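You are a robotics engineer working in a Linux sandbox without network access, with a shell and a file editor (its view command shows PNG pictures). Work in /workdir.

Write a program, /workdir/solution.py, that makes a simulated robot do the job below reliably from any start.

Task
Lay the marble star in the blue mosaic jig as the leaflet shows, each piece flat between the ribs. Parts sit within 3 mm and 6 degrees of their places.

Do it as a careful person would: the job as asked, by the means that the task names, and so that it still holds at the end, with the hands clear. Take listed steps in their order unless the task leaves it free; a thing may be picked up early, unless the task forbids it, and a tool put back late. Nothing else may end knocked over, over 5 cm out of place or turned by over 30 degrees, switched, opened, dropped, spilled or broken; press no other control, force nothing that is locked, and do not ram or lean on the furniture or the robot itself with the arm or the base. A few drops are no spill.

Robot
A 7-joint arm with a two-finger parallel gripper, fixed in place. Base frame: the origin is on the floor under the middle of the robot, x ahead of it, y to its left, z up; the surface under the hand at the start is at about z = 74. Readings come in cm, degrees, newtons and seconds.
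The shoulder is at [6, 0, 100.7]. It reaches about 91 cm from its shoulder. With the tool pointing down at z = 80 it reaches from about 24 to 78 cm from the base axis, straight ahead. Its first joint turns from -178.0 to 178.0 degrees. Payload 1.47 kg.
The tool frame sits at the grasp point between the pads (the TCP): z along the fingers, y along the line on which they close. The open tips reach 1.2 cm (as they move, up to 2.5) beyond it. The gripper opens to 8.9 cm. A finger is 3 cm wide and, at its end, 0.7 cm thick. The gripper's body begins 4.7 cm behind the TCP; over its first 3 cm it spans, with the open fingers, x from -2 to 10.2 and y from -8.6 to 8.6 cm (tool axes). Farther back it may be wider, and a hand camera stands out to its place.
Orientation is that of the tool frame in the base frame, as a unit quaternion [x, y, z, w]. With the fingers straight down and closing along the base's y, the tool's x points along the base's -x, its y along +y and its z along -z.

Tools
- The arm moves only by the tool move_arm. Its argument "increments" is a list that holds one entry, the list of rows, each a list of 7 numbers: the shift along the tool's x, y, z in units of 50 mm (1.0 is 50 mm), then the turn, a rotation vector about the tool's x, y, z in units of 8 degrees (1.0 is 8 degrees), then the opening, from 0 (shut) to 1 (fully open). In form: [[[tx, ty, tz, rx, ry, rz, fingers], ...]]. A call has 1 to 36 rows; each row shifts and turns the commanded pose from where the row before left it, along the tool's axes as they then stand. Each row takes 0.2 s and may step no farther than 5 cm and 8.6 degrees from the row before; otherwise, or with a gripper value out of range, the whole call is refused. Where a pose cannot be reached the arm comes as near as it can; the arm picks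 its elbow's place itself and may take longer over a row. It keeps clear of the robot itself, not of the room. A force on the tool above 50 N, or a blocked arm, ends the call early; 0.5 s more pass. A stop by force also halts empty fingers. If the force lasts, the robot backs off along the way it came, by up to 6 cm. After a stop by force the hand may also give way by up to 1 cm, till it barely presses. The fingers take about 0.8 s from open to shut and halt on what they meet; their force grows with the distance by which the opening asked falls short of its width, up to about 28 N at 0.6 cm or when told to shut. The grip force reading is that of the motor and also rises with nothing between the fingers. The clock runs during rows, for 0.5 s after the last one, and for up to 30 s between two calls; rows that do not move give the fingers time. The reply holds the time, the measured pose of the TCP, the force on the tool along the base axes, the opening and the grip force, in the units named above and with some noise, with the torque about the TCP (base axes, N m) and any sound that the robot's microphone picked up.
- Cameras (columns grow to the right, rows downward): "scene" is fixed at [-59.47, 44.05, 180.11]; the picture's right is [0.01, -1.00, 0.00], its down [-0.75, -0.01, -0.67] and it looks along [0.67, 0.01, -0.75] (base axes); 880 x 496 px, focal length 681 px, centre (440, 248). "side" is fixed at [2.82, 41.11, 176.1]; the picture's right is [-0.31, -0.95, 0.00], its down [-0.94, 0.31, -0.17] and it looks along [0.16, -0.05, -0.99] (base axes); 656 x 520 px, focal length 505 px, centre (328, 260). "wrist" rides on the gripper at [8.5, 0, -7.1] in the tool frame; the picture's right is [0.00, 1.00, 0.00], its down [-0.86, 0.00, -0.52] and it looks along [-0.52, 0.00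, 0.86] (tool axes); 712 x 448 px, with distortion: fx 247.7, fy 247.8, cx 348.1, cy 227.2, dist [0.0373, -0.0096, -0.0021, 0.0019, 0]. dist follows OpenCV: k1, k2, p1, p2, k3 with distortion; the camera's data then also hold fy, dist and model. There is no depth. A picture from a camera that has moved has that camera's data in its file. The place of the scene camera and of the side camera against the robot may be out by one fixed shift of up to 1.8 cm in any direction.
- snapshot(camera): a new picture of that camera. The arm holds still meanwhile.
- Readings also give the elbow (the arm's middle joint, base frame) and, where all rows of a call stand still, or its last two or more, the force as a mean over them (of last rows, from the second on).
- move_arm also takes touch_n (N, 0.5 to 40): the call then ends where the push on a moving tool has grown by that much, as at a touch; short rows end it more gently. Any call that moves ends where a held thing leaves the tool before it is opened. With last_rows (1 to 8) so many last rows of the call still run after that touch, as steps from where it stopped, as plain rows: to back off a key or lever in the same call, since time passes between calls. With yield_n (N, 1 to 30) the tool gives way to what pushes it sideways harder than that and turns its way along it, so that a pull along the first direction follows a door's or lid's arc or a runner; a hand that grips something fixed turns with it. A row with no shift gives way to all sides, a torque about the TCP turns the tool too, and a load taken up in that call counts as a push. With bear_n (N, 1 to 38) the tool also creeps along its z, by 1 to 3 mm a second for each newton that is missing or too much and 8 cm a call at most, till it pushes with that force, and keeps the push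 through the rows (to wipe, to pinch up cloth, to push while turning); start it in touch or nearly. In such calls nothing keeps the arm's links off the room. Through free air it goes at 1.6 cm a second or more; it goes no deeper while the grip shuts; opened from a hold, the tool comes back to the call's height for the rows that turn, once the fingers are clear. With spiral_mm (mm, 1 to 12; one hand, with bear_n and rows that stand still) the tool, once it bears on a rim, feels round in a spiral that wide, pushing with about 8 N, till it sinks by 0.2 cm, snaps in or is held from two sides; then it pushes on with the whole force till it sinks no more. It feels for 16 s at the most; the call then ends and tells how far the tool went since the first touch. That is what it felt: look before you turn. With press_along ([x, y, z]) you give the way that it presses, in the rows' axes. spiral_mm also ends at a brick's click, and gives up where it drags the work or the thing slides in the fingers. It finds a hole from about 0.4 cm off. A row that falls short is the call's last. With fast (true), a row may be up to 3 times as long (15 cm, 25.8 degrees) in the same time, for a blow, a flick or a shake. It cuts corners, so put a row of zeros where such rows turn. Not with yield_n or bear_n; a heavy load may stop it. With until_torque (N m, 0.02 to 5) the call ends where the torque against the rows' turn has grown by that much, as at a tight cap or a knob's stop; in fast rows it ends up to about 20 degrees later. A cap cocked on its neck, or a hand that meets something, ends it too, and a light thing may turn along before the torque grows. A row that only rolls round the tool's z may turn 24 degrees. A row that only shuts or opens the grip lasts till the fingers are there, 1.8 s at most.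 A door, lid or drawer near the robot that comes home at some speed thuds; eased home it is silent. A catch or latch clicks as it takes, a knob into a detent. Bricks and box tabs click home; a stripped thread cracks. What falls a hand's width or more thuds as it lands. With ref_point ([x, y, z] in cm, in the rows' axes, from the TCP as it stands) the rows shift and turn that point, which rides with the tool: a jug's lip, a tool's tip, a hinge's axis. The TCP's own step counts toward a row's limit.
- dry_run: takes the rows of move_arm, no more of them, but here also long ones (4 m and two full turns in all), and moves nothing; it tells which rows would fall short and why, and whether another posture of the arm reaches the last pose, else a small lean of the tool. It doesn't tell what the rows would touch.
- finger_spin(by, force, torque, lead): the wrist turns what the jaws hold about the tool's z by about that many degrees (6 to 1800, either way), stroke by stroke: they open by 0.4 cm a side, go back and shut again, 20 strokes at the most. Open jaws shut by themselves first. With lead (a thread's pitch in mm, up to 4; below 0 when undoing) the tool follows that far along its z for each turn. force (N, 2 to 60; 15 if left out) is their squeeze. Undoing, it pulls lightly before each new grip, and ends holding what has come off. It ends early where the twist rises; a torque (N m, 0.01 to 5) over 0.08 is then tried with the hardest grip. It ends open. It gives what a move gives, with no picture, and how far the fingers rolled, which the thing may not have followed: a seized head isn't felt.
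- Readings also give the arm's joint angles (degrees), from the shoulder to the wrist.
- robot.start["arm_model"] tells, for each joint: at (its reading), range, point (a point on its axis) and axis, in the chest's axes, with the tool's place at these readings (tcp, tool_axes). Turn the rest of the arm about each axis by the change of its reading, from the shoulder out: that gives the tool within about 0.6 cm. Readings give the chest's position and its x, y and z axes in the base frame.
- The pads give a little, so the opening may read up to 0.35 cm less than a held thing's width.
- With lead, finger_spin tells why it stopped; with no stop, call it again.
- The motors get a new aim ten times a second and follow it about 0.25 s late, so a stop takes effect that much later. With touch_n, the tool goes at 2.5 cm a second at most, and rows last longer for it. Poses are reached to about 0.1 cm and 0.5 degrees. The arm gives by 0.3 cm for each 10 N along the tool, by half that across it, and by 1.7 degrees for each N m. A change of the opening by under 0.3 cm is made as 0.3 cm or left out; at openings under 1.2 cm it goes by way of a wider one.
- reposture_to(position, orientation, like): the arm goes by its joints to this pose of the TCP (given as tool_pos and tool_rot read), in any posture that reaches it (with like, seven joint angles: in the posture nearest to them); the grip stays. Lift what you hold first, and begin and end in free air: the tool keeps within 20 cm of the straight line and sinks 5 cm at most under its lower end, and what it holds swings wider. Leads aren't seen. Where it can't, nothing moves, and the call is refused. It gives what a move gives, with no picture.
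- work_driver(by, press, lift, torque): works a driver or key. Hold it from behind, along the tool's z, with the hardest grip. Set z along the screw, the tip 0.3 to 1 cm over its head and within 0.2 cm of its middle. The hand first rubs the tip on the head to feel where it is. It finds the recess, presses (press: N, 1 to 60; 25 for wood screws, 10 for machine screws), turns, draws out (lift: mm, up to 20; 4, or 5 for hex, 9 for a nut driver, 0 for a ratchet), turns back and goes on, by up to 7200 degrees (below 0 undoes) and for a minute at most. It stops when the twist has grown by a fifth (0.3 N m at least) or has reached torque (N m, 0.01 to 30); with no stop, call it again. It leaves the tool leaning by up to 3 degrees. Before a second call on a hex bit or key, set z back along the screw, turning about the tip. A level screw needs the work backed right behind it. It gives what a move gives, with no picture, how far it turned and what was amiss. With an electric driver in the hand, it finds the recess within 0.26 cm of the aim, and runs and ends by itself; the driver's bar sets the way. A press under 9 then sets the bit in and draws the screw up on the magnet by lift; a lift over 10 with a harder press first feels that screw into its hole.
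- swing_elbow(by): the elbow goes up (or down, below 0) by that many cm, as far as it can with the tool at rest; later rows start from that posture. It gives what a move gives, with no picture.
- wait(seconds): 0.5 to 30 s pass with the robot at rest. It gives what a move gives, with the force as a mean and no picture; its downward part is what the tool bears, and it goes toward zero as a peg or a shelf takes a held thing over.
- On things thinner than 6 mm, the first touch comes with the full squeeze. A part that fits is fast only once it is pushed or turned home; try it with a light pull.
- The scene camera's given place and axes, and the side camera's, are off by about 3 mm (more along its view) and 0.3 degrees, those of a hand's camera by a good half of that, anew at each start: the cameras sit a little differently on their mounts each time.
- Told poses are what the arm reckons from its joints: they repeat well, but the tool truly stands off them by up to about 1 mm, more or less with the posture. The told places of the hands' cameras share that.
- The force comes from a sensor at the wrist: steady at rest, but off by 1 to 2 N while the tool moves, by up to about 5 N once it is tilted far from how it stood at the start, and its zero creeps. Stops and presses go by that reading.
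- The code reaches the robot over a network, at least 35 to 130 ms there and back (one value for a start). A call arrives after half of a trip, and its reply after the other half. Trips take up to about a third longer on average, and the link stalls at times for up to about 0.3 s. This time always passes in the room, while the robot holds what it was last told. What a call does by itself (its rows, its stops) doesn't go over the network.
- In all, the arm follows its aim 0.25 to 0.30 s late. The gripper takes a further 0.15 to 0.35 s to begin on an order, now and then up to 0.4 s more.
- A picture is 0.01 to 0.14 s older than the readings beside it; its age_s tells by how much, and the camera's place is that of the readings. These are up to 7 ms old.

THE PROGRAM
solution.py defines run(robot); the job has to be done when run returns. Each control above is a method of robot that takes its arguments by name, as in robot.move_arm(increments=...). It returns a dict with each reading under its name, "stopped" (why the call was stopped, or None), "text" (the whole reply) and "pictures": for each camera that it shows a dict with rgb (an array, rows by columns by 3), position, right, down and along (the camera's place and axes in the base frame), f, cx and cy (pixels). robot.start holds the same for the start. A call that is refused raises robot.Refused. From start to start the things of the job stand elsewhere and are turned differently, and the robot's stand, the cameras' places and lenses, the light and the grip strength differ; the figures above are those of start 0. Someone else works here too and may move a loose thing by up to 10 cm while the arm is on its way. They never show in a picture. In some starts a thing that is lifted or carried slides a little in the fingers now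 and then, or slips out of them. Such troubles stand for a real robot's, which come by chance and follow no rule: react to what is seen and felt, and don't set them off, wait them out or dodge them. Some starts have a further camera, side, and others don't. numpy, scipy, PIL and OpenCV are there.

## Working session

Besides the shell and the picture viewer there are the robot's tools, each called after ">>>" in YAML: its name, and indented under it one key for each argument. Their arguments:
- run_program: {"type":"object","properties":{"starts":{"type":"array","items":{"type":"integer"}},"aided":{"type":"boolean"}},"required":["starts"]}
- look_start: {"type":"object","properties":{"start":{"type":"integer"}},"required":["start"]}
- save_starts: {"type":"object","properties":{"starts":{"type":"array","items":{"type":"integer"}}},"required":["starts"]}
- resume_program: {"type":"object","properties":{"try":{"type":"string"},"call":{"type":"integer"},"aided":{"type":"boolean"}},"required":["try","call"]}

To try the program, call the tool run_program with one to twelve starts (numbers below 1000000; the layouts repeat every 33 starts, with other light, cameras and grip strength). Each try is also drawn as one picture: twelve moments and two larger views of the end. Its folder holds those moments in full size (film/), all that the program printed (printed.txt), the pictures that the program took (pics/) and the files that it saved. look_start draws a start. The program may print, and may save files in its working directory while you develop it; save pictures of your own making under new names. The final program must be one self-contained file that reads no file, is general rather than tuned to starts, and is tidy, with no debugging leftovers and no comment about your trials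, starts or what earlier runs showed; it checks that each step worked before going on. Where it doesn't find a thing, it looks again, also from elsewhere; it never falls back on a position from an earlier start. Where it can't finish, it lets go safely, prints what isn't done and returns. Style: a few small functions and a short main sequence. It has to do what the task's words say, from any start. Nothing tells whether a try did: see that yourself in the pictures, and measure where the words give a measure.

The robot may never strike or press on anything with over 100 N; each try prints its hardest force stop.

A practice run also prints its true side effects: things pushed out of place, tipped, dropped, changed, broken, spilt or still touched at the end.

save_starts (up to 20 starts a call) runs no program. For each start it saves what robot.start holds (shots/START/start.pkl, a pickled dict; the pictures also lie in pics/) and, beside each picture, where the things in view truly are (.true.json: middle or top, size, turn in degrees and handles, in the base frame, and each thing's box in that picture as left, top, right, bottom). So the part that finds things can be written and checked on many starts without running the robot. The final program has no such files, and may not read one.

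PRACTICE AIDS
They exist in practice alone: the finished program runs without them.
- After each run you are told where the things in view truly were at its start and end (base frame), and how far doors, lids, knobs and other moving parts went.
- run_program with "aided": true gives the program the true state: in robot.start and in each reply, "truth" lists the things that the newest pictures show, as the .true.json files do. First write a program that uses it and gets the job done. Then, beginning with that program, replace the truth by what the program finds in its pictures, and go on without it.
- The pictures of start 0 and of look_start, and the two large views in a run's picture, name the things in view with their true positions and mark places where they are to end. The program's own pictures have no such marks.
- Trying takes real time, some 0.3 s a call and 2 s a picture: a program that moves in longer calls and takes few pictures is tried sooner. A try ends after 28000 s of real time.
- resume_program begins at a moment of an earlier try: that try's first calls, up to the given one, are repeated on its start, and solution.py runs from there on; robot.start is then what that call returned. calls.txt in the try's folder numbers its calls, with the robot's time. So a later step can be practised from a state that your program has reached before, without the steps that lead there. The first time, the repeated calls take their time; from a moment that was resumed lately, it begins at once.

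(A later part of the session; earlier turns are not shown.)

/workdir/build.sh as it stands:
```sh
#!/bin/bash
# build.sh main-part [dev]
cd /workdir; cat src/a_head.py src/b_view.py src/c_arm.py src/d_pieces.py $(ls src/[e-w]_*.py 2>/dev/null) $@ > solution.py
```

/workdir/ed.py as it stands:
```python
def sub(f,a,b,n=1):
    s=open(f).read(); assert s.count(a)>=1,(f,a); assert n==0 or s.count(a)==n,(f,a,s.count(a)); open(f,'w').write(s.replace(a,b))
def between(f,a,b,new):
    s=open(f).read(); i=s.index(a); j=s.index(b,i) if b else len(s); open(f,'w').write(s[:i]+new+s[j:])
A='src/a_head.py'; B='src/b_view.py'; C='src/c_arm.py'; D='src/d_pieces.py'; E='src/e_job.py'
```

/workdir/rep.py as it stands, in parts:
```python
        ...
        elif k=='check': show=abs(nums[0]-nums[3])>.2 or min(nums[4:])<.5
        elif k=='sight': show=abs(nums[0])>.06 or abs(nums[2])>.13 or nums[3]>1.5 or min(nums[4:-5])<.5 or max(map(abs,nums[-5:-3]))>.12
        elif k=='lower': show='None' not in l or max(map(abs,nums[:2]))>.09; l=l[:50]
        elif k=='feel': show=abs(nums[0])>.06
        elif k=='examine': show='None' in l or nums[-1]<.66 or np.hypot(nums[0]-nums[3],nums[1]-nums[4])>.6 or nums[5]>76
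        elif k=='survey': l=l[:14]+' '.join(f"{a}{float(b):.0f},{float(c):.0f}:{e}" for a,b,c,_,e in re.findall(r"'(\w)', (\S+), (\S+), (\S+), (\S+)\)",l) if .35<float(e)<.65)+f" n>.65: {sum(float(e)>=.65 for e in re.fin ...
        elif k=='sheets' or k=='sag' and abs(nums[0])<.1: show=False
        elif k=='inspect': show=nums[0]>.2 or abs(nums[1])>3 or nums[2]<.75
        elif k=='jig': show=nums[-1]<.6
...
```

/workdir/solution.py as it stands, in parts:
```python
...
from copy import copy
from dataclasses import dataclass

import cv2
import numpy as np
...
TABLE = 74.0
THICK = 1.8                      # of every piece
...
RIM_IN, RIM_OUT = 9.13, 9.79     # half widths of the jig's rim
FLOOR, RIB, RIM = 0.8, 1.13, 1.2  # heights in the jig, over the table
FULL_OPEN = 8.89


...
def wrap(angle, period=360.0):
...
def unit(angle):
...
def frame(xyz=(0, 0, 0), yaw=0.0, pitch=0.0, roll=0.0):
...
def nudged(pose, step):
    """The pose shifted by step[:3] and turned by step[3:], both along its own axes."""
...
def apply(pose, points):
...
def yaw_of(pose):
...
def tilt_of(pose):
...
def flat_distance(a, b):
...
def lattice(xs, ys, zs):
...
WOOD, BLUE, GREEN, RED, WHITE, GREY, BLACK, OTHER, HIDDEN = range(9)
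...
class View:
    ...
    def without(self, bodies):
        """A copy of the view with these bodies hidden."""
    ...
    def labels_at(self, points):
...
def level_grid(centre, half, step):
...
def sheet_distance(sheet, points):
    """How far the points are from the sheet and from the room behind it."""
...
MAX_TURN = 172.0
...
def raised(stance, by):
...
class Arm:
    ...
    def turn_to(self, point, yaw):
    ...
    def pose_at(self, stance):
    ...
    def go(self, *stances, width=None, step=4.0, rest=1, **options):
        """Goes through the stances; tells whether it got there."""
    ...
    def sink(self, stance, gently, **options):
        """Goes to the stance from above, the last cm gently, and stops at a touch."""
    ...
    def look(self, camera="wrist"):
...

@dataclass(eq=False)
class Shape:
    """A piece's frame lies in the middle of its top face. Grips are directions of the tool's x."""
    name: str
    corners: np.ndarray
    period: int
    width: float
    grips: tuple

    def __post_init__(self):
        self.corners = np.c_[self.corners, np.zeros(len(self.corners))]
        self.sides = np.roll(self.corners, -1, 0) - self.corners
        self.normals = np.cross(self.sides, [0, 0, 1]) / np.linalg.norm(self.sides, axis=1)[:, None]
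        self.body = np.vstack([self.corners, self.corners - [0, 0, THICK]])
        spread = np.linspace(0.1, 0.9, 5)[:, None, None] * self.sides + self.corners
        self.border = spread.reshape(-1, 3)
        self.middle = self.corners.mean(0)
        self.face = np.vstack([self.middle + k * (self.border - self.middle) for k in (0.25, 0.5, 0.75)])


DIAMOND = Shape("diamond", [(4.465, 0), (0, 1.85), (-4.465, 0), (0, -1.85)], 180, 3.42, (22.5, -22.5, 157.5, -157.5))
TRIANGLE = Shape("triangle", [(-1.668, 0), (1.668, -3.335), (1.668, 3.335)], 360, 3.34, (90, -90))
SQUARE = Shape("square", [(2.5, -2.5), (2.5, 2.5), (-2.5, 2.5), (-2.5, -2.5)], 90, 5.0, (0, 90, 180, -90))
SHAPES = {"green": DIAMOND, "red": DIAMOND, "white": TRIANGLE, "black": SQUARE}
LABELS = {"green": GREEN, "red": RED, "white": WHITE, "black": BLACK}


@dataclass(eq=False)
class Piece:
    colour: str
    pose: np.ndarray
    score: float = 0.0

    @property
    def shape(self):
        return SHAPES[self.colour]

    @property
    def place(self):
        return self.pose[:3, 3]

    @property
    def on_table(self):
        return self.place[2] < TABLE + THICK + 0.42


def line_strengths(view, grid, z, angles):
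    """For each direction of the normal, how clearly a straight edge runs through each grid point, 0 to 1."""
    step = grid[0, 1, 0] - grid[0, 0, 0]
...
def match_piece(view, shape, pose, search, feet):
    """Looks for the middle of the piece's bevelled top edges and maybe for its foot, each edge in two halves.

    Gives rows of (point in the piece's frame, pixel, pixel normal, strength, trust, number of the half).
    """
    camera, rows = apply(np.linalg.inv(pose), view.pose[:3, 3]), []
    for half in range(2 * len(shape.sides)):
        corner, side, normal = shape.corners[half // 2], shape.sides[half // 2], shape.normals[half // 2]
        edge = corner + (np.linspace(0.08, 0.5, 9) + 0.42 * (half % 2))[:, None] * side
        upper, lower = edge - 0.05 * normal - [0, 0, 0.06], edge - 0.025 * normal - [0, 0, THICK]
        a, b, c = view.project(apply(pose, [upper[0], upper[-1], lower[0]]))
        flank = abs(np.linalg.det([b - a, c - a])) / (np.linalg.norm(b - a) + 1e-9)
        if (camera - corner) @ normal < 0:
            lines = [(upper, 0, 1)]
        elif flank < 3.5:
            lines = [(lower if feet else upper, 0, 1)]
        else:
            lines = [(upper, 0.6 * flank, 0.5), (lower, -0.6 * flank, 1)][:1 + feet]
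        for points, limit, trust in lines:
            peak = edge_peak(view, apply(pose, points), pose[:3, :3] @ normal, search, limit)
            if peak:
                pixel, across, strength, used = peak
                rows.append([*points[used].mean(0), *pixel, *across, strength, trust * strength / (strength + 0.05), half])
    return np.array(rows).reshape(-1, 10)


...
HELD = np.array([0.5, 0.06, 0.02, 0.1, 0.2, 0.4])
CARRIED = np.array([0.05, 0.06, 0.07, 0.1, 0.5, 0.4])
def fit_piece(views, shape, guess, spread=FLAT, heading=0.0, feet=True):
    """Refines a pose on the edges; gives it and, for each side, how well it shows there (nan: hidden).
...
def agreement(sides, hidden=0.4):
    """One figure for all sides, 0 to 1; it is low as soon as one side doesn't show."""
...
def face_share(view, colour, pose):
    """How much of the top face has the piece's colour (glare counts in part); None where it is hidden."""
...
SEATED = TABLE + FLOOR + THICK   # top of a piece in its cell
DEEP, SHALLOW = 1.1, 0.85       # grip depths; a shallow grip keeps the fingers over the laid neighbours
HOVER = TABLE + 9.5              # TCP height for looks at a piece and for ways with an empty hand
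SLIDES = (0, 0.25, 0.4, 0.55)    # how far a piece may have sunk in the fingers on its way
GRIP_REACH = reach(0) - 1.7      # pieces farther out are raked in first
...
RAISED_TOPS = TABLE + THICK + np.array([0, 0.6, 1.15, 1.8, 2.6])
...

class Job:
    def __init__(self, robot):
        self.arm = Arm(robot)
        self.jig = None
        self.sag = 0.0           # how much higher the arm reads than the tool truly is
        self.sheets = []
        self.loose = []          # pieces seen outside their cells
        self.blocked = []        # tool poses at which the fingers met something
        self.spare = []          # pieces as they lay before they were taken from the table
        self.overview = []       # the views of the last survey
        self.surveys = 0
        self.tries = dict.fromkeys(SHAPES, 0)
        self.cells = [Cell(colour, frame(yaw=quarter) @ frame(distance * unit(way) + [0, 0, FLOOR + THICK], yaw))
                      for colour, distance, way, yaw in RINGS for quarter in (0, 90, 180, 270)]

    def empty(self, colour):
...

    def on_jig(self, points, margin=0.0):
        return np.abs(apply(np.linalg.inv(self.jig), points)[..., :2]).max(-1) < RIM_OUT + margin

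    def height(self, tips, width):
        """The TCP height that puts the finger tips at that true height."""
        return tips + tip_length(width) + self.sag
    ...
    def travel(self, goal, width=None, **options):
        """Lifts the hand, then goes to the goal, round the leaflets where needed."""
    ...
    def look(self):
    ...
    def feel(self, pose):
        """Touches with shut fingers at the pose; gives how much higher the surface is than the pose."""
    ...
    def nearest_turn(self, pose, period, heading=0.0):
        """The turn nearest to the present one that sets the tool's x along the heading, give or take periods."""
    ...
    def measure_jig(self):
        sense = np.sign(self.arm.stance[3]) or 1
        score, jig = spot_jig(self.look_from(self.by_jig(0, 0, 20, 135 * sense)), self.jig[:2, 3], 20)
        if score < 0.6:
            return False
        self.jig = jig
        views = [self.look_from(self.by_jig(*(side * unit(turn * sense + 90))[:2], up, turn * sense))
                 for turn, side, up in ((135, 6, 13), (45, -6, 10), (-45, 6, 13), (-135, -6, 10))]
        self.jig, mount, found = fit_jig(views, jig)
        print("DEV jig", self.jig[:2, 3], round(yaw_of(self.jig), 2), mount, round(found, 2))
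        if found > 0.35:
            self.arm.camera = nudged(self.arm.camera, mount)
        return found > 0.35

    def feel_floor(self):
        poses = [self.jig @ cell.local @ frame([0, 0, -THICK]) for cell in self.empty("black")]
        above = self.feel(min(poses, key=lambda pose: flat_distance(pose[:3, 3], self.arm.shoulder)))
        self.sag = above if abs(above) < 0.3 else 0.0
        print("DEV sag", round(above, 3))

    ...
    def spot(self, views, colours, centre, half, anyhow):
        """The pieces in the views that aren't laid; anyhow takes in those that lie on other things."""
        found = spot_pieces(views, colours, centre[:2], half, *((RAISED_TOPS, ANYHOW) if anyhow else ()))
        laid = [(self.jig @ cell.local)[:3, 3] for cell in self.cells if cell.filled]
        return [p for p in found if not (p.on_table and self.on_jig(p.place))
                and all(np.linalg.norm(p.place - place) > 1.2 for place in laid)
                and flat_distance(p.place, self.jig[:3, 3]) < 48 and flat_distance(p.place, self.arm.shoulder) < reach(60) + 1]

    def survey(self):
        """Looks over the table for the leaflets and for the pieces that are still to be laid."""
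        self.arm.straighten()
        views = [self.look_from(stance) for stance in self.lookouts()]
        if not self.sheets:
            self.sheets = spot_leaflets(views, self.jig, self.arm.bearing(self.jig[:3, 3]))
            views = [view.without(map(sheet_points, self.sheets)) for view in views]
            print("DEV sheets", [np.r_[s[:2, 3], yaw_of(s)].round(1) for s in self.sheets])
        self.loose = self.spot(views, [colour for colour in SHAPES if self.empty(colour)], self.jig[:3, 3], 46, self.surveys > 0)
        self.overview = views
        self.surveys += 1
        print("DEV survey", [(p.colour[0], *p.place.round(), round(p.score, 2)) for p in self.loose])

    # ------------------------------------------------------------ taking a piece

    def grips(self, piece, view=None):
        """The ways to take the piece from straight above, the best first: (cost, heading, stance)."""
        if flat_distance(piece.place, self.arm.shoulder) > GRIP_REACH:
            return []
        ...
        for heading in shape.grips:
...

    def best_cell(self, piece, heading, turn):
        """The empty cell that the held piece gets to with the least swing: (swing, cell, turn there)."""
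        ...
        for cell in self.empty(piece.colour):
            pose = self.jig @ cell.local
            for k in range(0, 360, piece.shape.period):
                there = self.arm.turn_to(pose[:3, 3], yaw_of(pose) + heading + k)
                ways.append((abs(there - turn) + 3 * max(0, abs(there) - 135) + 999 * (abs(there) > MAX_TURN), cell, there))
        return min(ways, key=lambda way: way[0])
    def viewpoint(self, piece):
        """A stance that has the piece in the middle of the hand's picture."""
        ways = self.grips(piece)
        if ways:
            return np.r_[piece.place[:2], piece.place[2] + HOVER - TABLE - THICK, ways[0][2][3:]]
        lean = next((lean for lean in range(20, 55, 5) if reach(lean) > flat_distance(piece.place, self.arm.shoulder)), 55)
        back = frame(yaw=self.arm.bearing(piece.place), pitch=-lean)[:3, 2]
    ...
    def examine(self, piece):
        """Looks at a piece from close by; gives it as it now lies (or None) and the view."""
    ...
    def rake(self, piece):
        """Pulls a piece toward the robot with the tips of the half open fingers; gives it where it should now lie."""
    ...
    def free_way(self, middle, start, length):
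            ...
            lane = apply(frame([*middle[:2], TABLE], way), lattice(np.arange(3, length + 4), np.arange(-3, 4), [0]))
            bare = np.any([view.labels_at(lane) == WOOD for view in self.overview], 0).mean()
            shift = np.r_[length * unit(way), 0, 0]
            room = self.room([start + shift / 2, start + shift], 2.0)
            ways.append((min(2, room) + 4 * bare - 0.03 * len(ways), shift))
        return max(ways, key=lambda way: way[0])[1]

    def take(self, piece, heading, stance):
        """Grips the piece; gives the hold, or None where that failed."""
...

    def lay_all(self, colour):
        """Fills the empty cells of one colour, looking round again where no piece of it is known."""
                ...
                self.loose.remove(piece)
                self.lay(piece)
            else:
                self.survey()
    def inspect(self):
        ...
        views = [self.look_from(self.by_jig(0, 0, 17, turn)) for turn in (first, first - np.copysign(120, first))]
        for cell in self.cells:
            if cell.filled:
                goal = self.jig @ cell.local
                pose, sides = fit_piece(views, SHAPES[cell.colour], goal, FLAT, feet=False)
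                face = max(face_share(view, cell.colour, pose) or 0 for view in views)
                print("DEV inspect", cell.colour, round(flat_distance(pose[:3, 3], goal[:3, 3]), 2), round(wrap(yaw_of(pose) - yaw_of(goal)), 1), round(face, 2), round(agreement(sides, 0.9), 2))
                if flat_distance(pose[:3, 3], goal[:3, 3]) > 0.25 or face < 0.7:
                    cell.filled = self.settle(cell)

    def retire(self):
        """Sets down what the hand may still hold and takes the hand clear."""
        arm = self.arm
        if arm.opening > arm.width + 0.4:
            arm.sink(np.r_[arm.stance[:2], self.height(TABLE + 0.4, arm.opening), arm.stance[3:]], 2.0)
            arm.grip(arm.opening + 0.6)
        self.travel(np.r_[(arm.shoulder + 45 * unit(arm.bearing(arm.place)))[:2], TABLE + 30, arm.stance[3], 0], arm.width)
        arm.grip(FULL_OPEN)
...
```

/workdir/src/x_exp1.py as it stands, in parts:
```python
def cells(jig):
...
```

View /workdir/v/a.png

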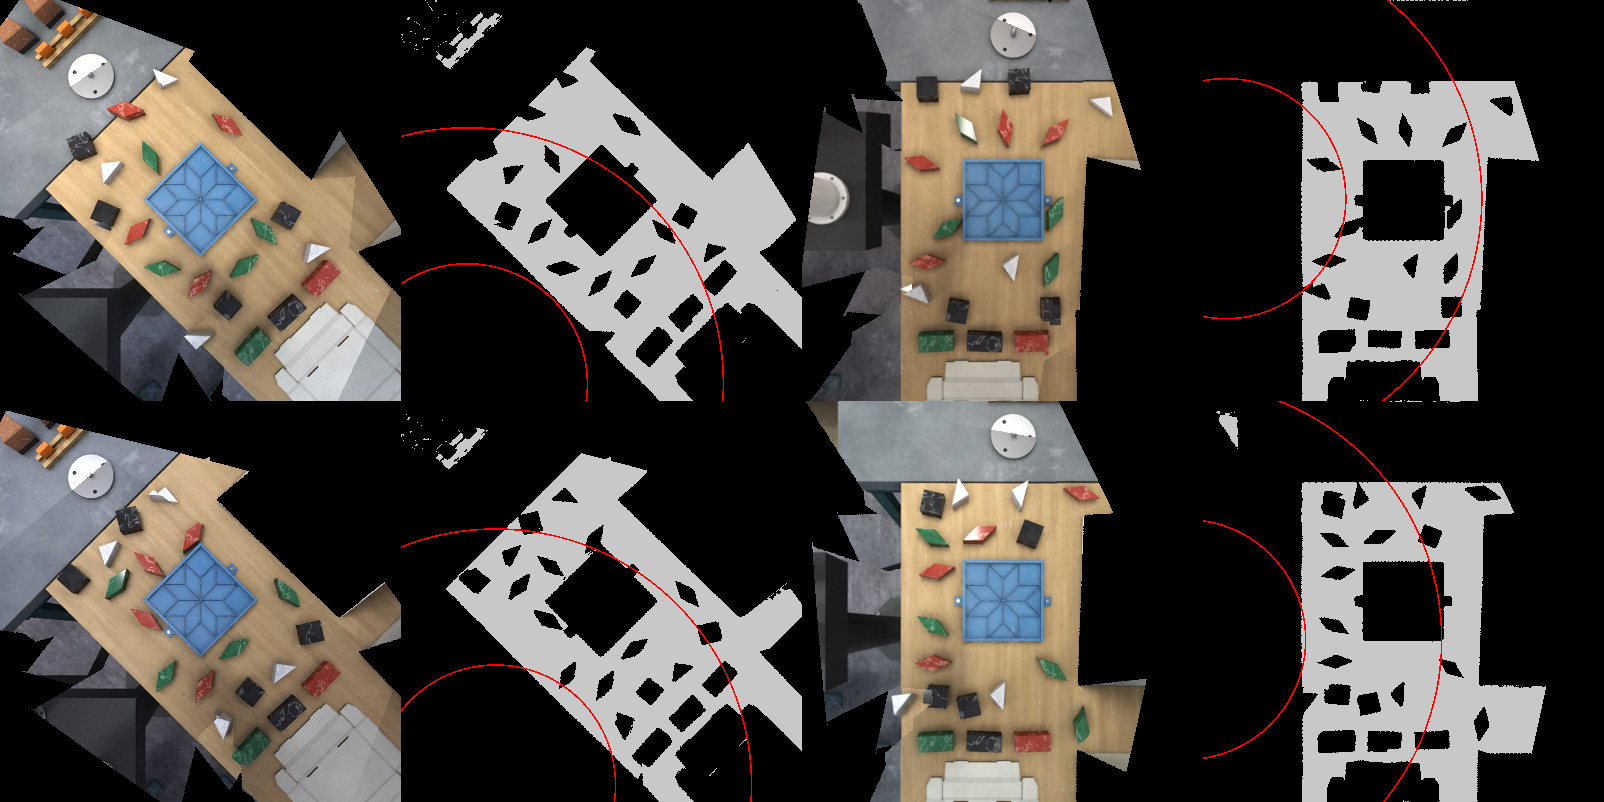

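```bash
cd /workdir && python - <<'EOF'
from ed import *
between(D,'@dataclass(eq=False)\nclass Shape','SHAPES = {','''@dataclass(eq=False)
class Pinch:
    """A way to hold a shape: the direction of the tool's x, and where the two pads touch the top edge."""
    heading: float
    middle: np.ndarray
    width: float
    touches: np.ndarray
    central: bool    # only such a pinch sets a piece exactly enough for laying it


@dataclass(eq=False)
class Shape:
    """A piece's frame lies in the middle of its top face. Headings are those of its central pinches."""
    name: str
    corners: np.ndarray
    period: int
    headings: tuple

    def __post_init__(self):
        self.corners = np.c_[self.corners, np.zeros(len(self.corners))]
        self.sides = np.roll(self.corners, -1, 0) - self.corners
        self.normals = np.cross(self.sides, [0, 0, 1]) / np.linalg.norm(self.sides, axis=1)[:, None]
        self.body = np.vstack([self.corners, self.corners - [0, 0, THICK]])
        self.border = self.outline(np.linspace(0.1, 0.9, 5))
        self.middle = self.corners.mean(0)
        self.face = np.vstack([self.middle + k * (self.border - self.middle) for k in (0.25, 0.5, 0.75)])
        pinches = [self.pinch(heading, shift) for heading in np.arange(-180, 180, 22.5) for shift in np.arange(-4, 4.1, 0.5)]
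        self.pinches = [pinch for pinch in pinches if pinch]

    def outline(self, shares):
        return (shares[:, None, None] * self.sides + self.corners).reshape(-1, 3)

    def covers(self, points, margin):
        return np.all(np.sum((points[:, None] - self.corners) * self.normals, 2) < margin, 1)

    def pinch(self, heading, shift):
        """The pinch with the pads that far off the origin, or None where they would squeeze the shape out."""
        points = self.outline(np.linspace(0, 1, 200))
        x, y = points @ unit(heading), points @ unit(heading + 90)
        under, well_under = np.abs(x - shift) < PAD / 2, np.abs(x - shift) < PAD / 2 - 0.3
        if not well_under.any() or np.ptp(y[well_under]) < max(1.5, np.ptp(y[under]) - 0.28):
            return None
        low, high = y[under].min(), y[under].max()
        a, b = (under & (np.abs(y - edge) < 0.03) for edge in (low, high))
        if max(x[a].min() - x[b].max(), x[b].min() - x[a].max()) > 0.05:
            return None
        return Pinch(heading, shift * unit(heading) + (low + high) / 2 * unit(heading + 90), high - low,
                     np.array([points[a].mean(0), points[b].mean(0)]), shift == 0 and heading in self.headings)


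DIAMOND = Shape("diamond", [(4.465, 0), (0, 1.85), (-4.465, 0), (0, -1.85)], 180, (22.5, -22.5, 157.5, -157.5))
TRIANGLE = Shape("triangle", [(-1.668, 0), (1.668, -3.335), (1.668, 3.335)], 360, (90, -90))
SQUARE = Shape("square", [(2.5, -2.5), (2.5, 2.5), (-2.5, 2.5), (-2.5, -2.5)], 90, (0, 90, -180, -90))
''')
sub(A,'FULL_OPEN = 8.89\n','FULL_OPEN, PAD = 8.89, 3.0       # the gripper\'s opening and the width of a finger\n')
sub(D,'''    def on_table(self):
        return self.place[2] < TABLE + THICK + 0.42
''','''    def on_table(self):
        return self.place[2] < TABLE + THICK + 0.42

    def covers(self, points, margin):
        return self.shape.covers(apply(np.linalg.inv(self.pose), points), margin)
''')
sub(D,'lines = [(upper, 0.6 * flank, 0.5)','lines = [(upper, 0.6 * flank, 0.4)')

between(E,'@dataclass(eq=False)\nclass Cell','class Job','''@dataclass(eq=False)
class Cell:
    colour: str
    pose: np.ndarray
    filled: bool = False
    disturbed: bool = False


@dataclass(eq=False)
class Grip:
    """A planned grip; once it is made, local is the piece's pose in the tool's frame."""
    piece: Piece
    pinch: Pinch
    stance: np.ndarray
    gap: float      # between each open finger and the piece
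    depth: float    # of the finger tips under the piece's top
    cost: float
    local: np.ndarray = None

    @property
    def exact(self):
        return self.pinch.central and self.piece.on_table and self.depth > SHALLOW - 0.15


''')
sub(E,'''        self.cells = [Cell(colour, frame(yaw=quarter) @ frame(distance * unit(way) + [0, 0, FLOOR + THICK], yaw))
                      for colour, distance, way, yaw in RINGS for quarter in (0, 90, 180, 270)]
''','''        self.cells = [Cell(colour, None) for colour, *_ in RINGS for _ in range(4)]
''')
sub(E,'''    def on_jig(self, points, margin=0.0):
        return np.abs(apply(np.linalg.inv(self.jig), points)[..., :2]).max(-1) < RIM_OUT + margin
''','''    def on_jig(self, points, margin=0.0):
        """Whether the points lie over the jig or over a lug in the middle of its side."""
        near, far = np.moveaxis(np.sort(np.abs(apply(np.linalg.inv(self.jig), points)[..., :2])) - margin, -1, 0)
        return far < RIM_OUT + LUG * (near < LUG / 2)
''')
sub(A,'FLOOR, RIB, RIM =','LUG = 2.4                        # size of the lugs by which the jig is screwed down\nFLOOR, RIB, RIM =')
sub(E,'''        if found > 0.35:
            self.arm.camera = nudged(self.arm.camera, mount)
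        return found > 0.35''','''        if found < 0.35:
            return False
        self.arm.camera = nudged(self.arm.camera, mount)
        for cell, ((_, distance, way, yaw), quarter) in zip(self.cells, product(RINGS, (0, 90, 180, 270))):
            cell.pose = self.jig @ frame(yaw=quarter) @ frame(distance * unit(way) + [0, 0, FLOOR + THICK], yaw)
        return True''')
sub(A,'from dataclasses import dataclass\n','from dataclasses import dataclass\nfrom itertools import product\n')
sub(E,'''[self.jig @ cell.local @ frame([0, 0, -THICK]) for''','''[cell.pose @ frame([0, 0, -THICK]) for''')
sub(E,'''        laid = [(self.jig @ cell.local)[:3, 3] for cell in self.cells if cell.filled]
        return [p for p in found if not (p.on_table and self.on_jig(p.place))''','''        laid = [cell.pose[:3, 3] for cell in self.cells if cell.filled]
        return [p for p in found if not (p.on_table and self.on_jig(p.place, -1.2))''')
sub(E,'''        self.overview = views
''','''        self.overview, self.spare = views, []
''')
sub(E,'''        self.spare = []          # pieces as they lay before they were taken from the table
        self.overview = []       # the views of the last survey
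''','''        self.overview = []       # the views of the last survey
        self.spare = []          # pieces that were taken from the table since then, as they lay
''')
sub(E,'''    # ------------------------------------------------------------ taking a piece
''','''    def bare(self, points):
        """Whether these points of the table are free, by the last survey and by what was moved since."""
        free = np.any([view.labels_at(points) == WOOD for view in self.overview], 0)
        for piece in self.spare:
            free |= piece.covers(points, 0.7)
        for piece in self.loose:
            free &= ~piece.covers(points, 0.2)
        return free & ~self.on_jig(points)

    def ground(self, points):
        """The height of the highest known thing under the points."""
        others = self.loose + [Piece(cell.colour, cell.pose) for cell in self.cells if cell.filled]
        tops = [p.place[2] for p in others if flat_distance(p.place, points[0]) < 14 and p.covers(points, 0.15).any()]
        return max(tops + [TABLE + (RIM + 0.1) * self.on_jig(points, 0.1).any()])

    # ------------------------------------------------------------ taking a piece
''')
between(E,'    def grips(self','    def best_cell','''    def plan_grip(self, piece, pinch, view):
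        """How the pinch can be made from straight above, or None; the cost weighs all that may spoil it."""
        middle = apply(piece.pose, pinch.middle - [0, 0, 0.6])
        axes = frame([*middle[:2], TABLE + THICK], yaw_of(piece.pose @ frame(yaw=pinch.heading)))
        turn, slant = self.arm.turn_to(middle, yaw_of(axes)), abs(piece.pose[:3, 2] @ axes[:3, 1])
        gap = 0.5 if piece.on_table else 0.65 + slant
        across = pinch.width / 2 + np.linspace(0.25, gap + 0.85, 4)
        prints = apply(axes, lattice(np.linspace(-1.6, 1.6, 9), np.r_[across, -across], [0]))
        top = apply(piece.pose, pinch.touches)[:, 2].min()
        deep = SHALLOW if pinch.central and piece.on_table and self.crowded(piece.colour) else DEEP
        depth = min(deep, top - self.ground(prints) - 0.08)
        stance = np.r_[middle[:2], self.height(top - depth, pinch.width), turn, 0]
        if abs(turn) > MAX_TURN or depth < 0.22 or pinch.width + 2 * gap > FULL_OPEN:
            return None
        room = self.room([stance], pinch.width + 2 * gap)
        grip = Grip(piece, pinch, stance, gap, depth, max(0, 4 - room) / 4 + 3 * slant + abs(turn - self.arm.stance[3]) / 400)
        if grip.exact:
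            grip.cost += self.best_cell(piece, pinch.heading, turn)[0] / 200 + 2 * (deep - depth)
        else:
            lever = flat_distance(pinch.touches.mean(0), piece.shape.middle)
            grip.cost += 3 + 0.3 * lever + 1.2 / depth + (pinch.width > 5.5) * 0.5
        grip.cost += sum(4 * (abs(pose[:3, 1] @ axes[:3, 1]) > 0.95) * np.exp(-flat_distance(pose[:3, 3], middle))
                         for pose in self.blocked)
        if view:
            crowd = np.isin(view.labels_at(prints), list(LABELS.values())) & ~self.on_jig(prints)
            grip.cost += 8 * crowd.mean()
        return grip if room > 1 else None

    def best_grip(self, piece, view=None):
        if flat_distance(piece.place, self.arm.shoulder) > GRIP_REACH:
            return None
        view = view and view.without([apply(piece.pose, piece.shape.body)])
        grips = [self.plan_grip(piece, pinch, view) for pinch in piece.shape.pinches]
        return min(filter(None, grips), key=lambda grip: grip.cost, default=None)

''')
sub(E,'''            pose = self.jig @ cell.local
            for k in range(0, 360, piece.shape.period):
                there = self.arm.turn_to(pose[:3, 3], yaw_of(pose) + heading + k)
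''','''            for k in range(0, 360, piece.shape.period):
                there = self.arm.turn_to(cell.pose[:3, 3], yaw_of(cell.pose) + heading + k)
''')
sub(E,'''        ways = self.grips(piece)
        if ways:
            return np.r_[piece.place[:2], piece.place[2] + HOVER - TABLE - THICK, ways[0][2][3:]]
''','''        grip = self.best_grip(piece)
        if grip or self.on_jig(piece.place):
            turn = grip.stance[3] if grip else np.clip(self.arm.stance[3], -150, 150)
            return np.r_[piece.place[:2], piece.place[2] + HOVER - TABLE - THICK, turn, 0]
''')
sub(E,'''            bare = np.any([view.labels_at(lane) == WOOD for view in self.overview], 0).mean()
''','')
sub(E,'4 * bare - 0.03','4 * self.bare(lane).mean() - 0.03')
between(E,'    def take(self','    def lay_all','''    def take(self, grip):
        """Makes the grip; tells whether the piece is held, else leaves it."""
        arm, width = self.arm, grip.pinch.width
        self.travel(raised(grip.stance, 3.5), width + 2 * grip.gap)
        if not arm.sink(grip.stance, 0.4):
            arm.go(raised(arm.stance, 0.1))
        grip.depth -= arm.place[2] - grip.stance[2]
        if grip.depth > 0.18:
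            arm.grip(width - (0.8 if grip.pinch.central else 1.3))
            print("DEV grip", arm.opening, arm.reading["gripper_force"], arm.reading["contact_force"], "depth", round(grip.depth, 2))
            if self.check_grip(grip):
                return True
        print("DEV take failed", round(grip.depth, 2))
        self.blocked.append(arm.pose)
        arm.grip(width + 2 * grip.gap)
        arm.go(raised(arm.stance, 4))
        return False

    def check_grip(self, grip):
        """Sees how the piece sits in the shut fingers; tells whether it is held as planned."""
        tool, piece, heading = self.tool(), grip.piece, grip.pinch.heading
        grip.local = np.linalg.inv(tool) @ piece.pose
        if not self.holds() or not grip.exact:
            return self.holds()
        guess = tool @ frame(grip.local[:3, 3] * [1, 0, 1], roll=180) @ frame(yaw=-heading)
        pose, sides = fit_piece([self.look()], piece.shape, guess, HELD, heading)
        print("DEV check", (np.linalg.inv(tool) @ pose)[:3, 3], round(grip.local[0, 3], 2), sides)
        grip.local = np.linalg.inv(tool) @ pose
        return agreement(sides, 0.9) > 0.4 and abs(self.arm.opening - grip.pinch.width) < 0.35

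    # ------------------------------------------------------------ laying it

    def crowded(self, colour):
        """Whether the cells of this colour have laid neighbours; the first ring has none."""
        return colour != RINGS[0][0] or any(cell.filled for cell in self.cells[4:])

    def tool(self):
        return frame([0, 0, -self.sag]) @ self.arm.pose

    def holds(self):
        return self.arm.opening > self.arm.width + 0.35

    def sight(self, grip):
        """The held piece's pose from a new picture, or None where it doesn't sit as it should."""
        view, guess = self.look(), self.tool() @ grip.local
        fits = [(*fit_piece([view], grip.piece.shape, frame([0, 0, -slid]) @ guess, CARRIED, grip.pinch.heading), slid)
                for slid in SLIDES]
        pose, sides, _ = max(fits, key=lambda fit: agreement(fit[1], 0.9) - 0.1 * (fit[2] > 0)
                             - 2 * abs(fit[0][2, 3] + fit[2] - guess[2, 3]))
        print("DEV sight", (np.linalg.inv(self.arm.pose) @ pose)[:3, 3] - (np.linalg.inv(self.arm.pose) @ guess)[:3, 3], "tilt", round(tilt_of(pose), 1), sides)
        return pose if agreement(sides, 0.9) > 0.25 and tilt_of(pose) < 4 and pose[2, 3] < guess[2, 3] + 0.2 else None

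    def carry(self, grip, place, turn):
        """Brings the held piece over a place, low but clear of all others; tells whether it is still held."""
        z = self.sag + grip.local[2, 3] + SEATED + THICK + (0.9 if grip.exact else 2.0)
        self.arm.go(np.r_[self.arm.stance[:2], z, self.arm.stance[3:]], step=1.5)
        return self.holds() and self.travel(np.r_[place[:2], z, turn, 0], step=3.0) and self.holds()

    def lower(self, grip, cell):
        """Lines the held piece up with the cell and lowers it; tells whether it got down."""
        arm = self.arm
        for _ in range(3):
            pose, over = self.sight(grip), arm.stance
            if pose is None:
                return False
            swing = frame(yaw=wrap(yaw_of(cell.pose) - yaw_of(pose), grip.piece.shape.period))
            place = cell.pose[:3, 3] + apply(swing, arm.place - pose[:3, 3])
            if self.crowded(cell.colour):
                place[2] = max(place[2], self.height(SEATED, grip.pinch.width))
            stance = np.r_[place + [0, 0, 0.07], over[3], 0]
            stance[3] += wrap(yaw_of(swing @ arm.pose) - yaw_of(arm.pose_at(stance)))
            arm.go(np.r_[stance[:2], over[2], stance[3:]])
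            arm.sink(stance, 0.4)
            print("DEV lower", arm.place - stance[:3], arm.reading["stopped"])
            if not self.holds():
                return False
            if arm.place[2] < stance[2] + 0.15:
                return True
            arm.go(over, step=1.0)
        return False

    def let_go(self):
        self.arm.go(width=self.arm.opening + 0.6, rest=3)
        self.arm.go(raised(self.arm.stance, 2.5), step=1.5)

    def square_up(self, cell):
        """Pushes a piece off a rib: the fingers shut on what stands out over its neighbours, from each side in turn."""
        shape = SHAPES[cell.colour]
        for normal in shape.normals[:3 if shape is TRIANGLE else 2]:
            low, high = (shape.corners @ normal).min(), (shape.corners @ normal).max()
            side = cell.pose @ frame(normal * (low + high) / 2, np.degrees(np.arctan2(normal[1], normal[0])) + 90)
            stance = np.r_[side[:2, 3], self.height(SEATED + 0.05, high - low), self.nearest_turn(side, 180), 0]
            self.travel(raised(stance, 2.5), high - low + 1.6)
            if self.arm.sink(stance, 0.4):
                self.arm.grip(high - low - 0.8)
                self.arm.grip(high - low + 1.0)

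    def settle(self, cell):
        """Feels whether the piece lies flat in the cell, and helps it off a rib."""
        for tries in range(3):
            above = self.feel(cell.pose @ frame(SHAPES[cell.colour].middle))
            print("DEV feel", cell.colour, round(above, 3))
            if not 0.1 < above < 0.8 or tries == 2:
                break
            self.square_up(cell)
        cell.filled, cell.disturbed = abs(above) <= 0.1, False
        return cell.filled

    def free_spot(self):
        """The place on the table with most bare room round it, the nearer to the hand the better."""
        grid = level_grid(self.jig[:2, 3], 35, 0.5)
        points = np.c_[grid.reshape(-1, 2), np.full(len(grid) ** 2, TABLE)]
        room = 0.5 * cv2.distanceTransform(np.pad(np.uint8(self.bare(points).reshape(len(grid), -1)), 1), cv2.DIST_L2, 5)
        out = flat_distance(points.T, self.arm.shoulder)
        usable = (out > 28) & (out < GRIP_REACH - 4)
        for sheet in self.sheets:
            usable &= sheet_distance(sheet, points) > 9
        score = np.minimum(room[1:-1, 1:-1].ravel(), 6.5) - flat_distance(points.T, self.arm.place) / 40
        return points[np.argmax(score - 99 * ~usable)]

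    def put_back(self, grip):
        """Sets a piece that isn't held exactly down on a free spot, to be taken anew."""
        spot, middle = self.free_spot(), apply(grip.local, grip.piece.shape.middle)
        stances = [np.r_[spot[:2], self.height(TABLE + 0.3, grip.pinch.width), turn, 0] for turn in (self.arm.stance[3], 150, -150)]
        stance = max(stances, key=lambda s: min(4, self.room([s], grip.pinch.width + 0.6)))
        stance[:2] -= apply(self.arm.pose_at(stance), middle)[:2] - stance[:2]
        print("DEV putback", spot)
        if self.carry(grip, stance, stance[3]):
            self.arm.sink(stance, 2.0)
            self.let_go()

    def cell_under(self, piece):
        """The empty cell that the piece lies in or all but in, if any."""
        for cell in self.empty(piece.colour):
            off = np.linalg.inv(cell.pose) @ piece.pose
            if np.linalg.norm(off[:3, 3]) < 0.7 and abs(wrap(yaw_of(off), piece.shape.period)) < 10:
                return cell
        return None

    def bring(self, grip):
        """Takes the held piece to a cell, or else to a free spot; gives where to look for it if it isn't laid."""
        piece, back = grip.piece, np.zeros(3)
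        _, cell, turn = self.best_cell(piece, grip.pinch.heading, self.arm.stance[3])
        if grip.exact and self.carry(grip, cell.pose[:3, 3], turn) and self.lower(grip, cell):
            self.let_go()
            return None if self.settle(cell) else Piece(piece.colour, cell.pose, 1.0)
        if self.holds():
            self.put_back(grip)
        else:
            back = (piece.place - self.arm.place) / max(1, flat_distance(piece.place, self.arm.place) / 5)
        pose = self.tool() @ grip.local
        print("DEV stray", pose[:2, 3] + back[:2])
        return Piece(piece.colour, frame([*(pose[:2, 3] + back[:2]), RAISED_TOPS[1]], yaw_of(pose)), 1.0)

    def lay(self, sought):
        """One try at laying a piece; gives where to look for it next, if anywhere."""
        piece, view = self.examine(sought)
        if piece is None:
            if sought.score == 1.0:
                self.survey()
            return None
        self.loose = [p for p in self.loose if flat_distance(p.place, piece.place) > 3 or p.colour != piece.colour]
        for cell in self.cells:
            cell.disturbed |= cell.filled and not piece.on_table and flat_distance(cell.pose[:3, 3], piece.place) < 7
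        if (cell := self.cell_under(piece)) and self.settle(cell):
            return None
        if cell:
            piece, view = self.examine(piece)
        grip = piece and self.best_grip(piece, view)
        print("DEV plan", grip and (grip.pinch.heading, grip.pinch.middle[:2], round(grip.depth, 2), round(grip.cost, 2), grip.exact))
        if not grip:
            return self.rake(piece) if piece and not self.on_jig(piece.place) else piece
        if not self.take(grip):
            return piece
        if piece.on_table:
            self.spare.append(piece)
        return self.bring(grip)

''')
sub(E,'''                self.lay(piece)
''','''                self.loose += filter(None, [self.lay(piece)])
''')
between(E,'        for cell in self.cells:\n            if cell.filled:\n                goal','    def retire','''        for cell in self.cells:
            face = max(face_share(view, cell.colour, cell.pose) or 0 for view in views)
            if cell.filled and (face < 0.85 or cell.disturbed):
                print("DEV inspect", cell.colour, round(face, 2))
                self.settle(cell)

''')
sub(E,'''        if arm.opening > arm.width + 0.4:
''','''        if self.holds():
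''')
sub(E,'''            arm.grip(arm.opening + 0.6)
''','''            self.let_go()
''')
s=open('rep.py').read()
s=s.replace("elif k=='inspect': show=nums[0]>.2 or abs(nums[1])>3 or nums[2]<.75","elif k=='plan': show='True' not in l or nums[-1]>2.5\n        elif k=='The': show=False")
s=s.replace(" or min(nums[4:-5])<.5 or max(map(abs,nums[-5:-3]))>.12"," or min(nums[4:])<.4").replace("nums[-1]<.66 or","nums[-1]<.62 or")
open('rep.py','w').write(s)
EOF
grep -n "cell.local\|shape.width\|\.grips\|hold\b" src/[a-e]_*.py; ./build.sh src/z_dev.py; python - <<'EOF'
import time; t=time.time()
from solution import *
print(time.time()-t)
for sh in (DIAMOND,TRIANGLE,SQUARE):
    o={}
    for p in sh.pinches:
        if 0<=p.heading<180: o.setdefault(p.heading,[]).append((round(p.middle@unit(p.heading),1),round(p.width,2)))
    print(sh.name,len(sh.pinches),[(p.heading,round(p.width,2),p.middle.round(2)) for p in sh.pinches if p.central])
    for k,v in o.items(): print('  ',k,v[0],v[-1],len(v))
EOF
```

```text
src/d_pieces.py:6:    """A way to hold a shape: the direction of the tool's x, and where the two pads touch the top edge."""
src/e_job.py:525:        """Sets down what the hand may still hold and takes the hand clear."""
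0.541649341583252
diamond 76 [(-157.5, 3.42, array([ 0., -0.,  0.])), (-22.5, 3.42, array([0., 0., 0.])), (22.5, 3.42, array([0., 0., 0.])), (157.5, 3.42, array([-0.,  0.,  0.]))]
   0.0 (-3.5, 2.03) (3.5, 2.03) 15
   22.5 (-2.0, 3.42) (2.0, 3.42) 9
   90.0 (-1.0, 8.93) (1.0, 8.93) 5
   157.5 (-2.0, 3.42) (2.0, 3.42) 9
triangle 60 [(-90.0, 3.34, array([0., 0., 0.])), (90.0, 3.34, array([ 0., -0.,  0.]))]
   0.0 (0.5, 6.67) (2.5, 6.67) 5
   45.0 (-2.0, 4.72) (-0.0, 4.72) 5
   67.5 (1.0, 3.49) (3.0, 1.83) 5
   90.0 (-1.0, 3.34) (1.0, 3.34) 5
   112.5 (-3.0, 1.83) (-1.0, 3.49) 5
   135.0 (-0.0, 4.72) (2.0, 4.72) 5
square 80 [(-180.0, 5.0, array([ 0., -0.,  0.])), (-90.0, 5.0, array([0., 0., 0.])), (0.0, 5.0, array([0., 0., 0.])), (90.0, 5.0, array([0., 0., 0.]))]
   0.0 (-3.5, 5.0) (3.5, 5.0) 15
   45.0 (-1.0, 7.07) (1.0, 7.07) 5
   90.0 (-3.5, 5.0) (3.5, 5.0) 15
   135.0 (-1.0, 7.07) (1.0, 7.07) 5
```

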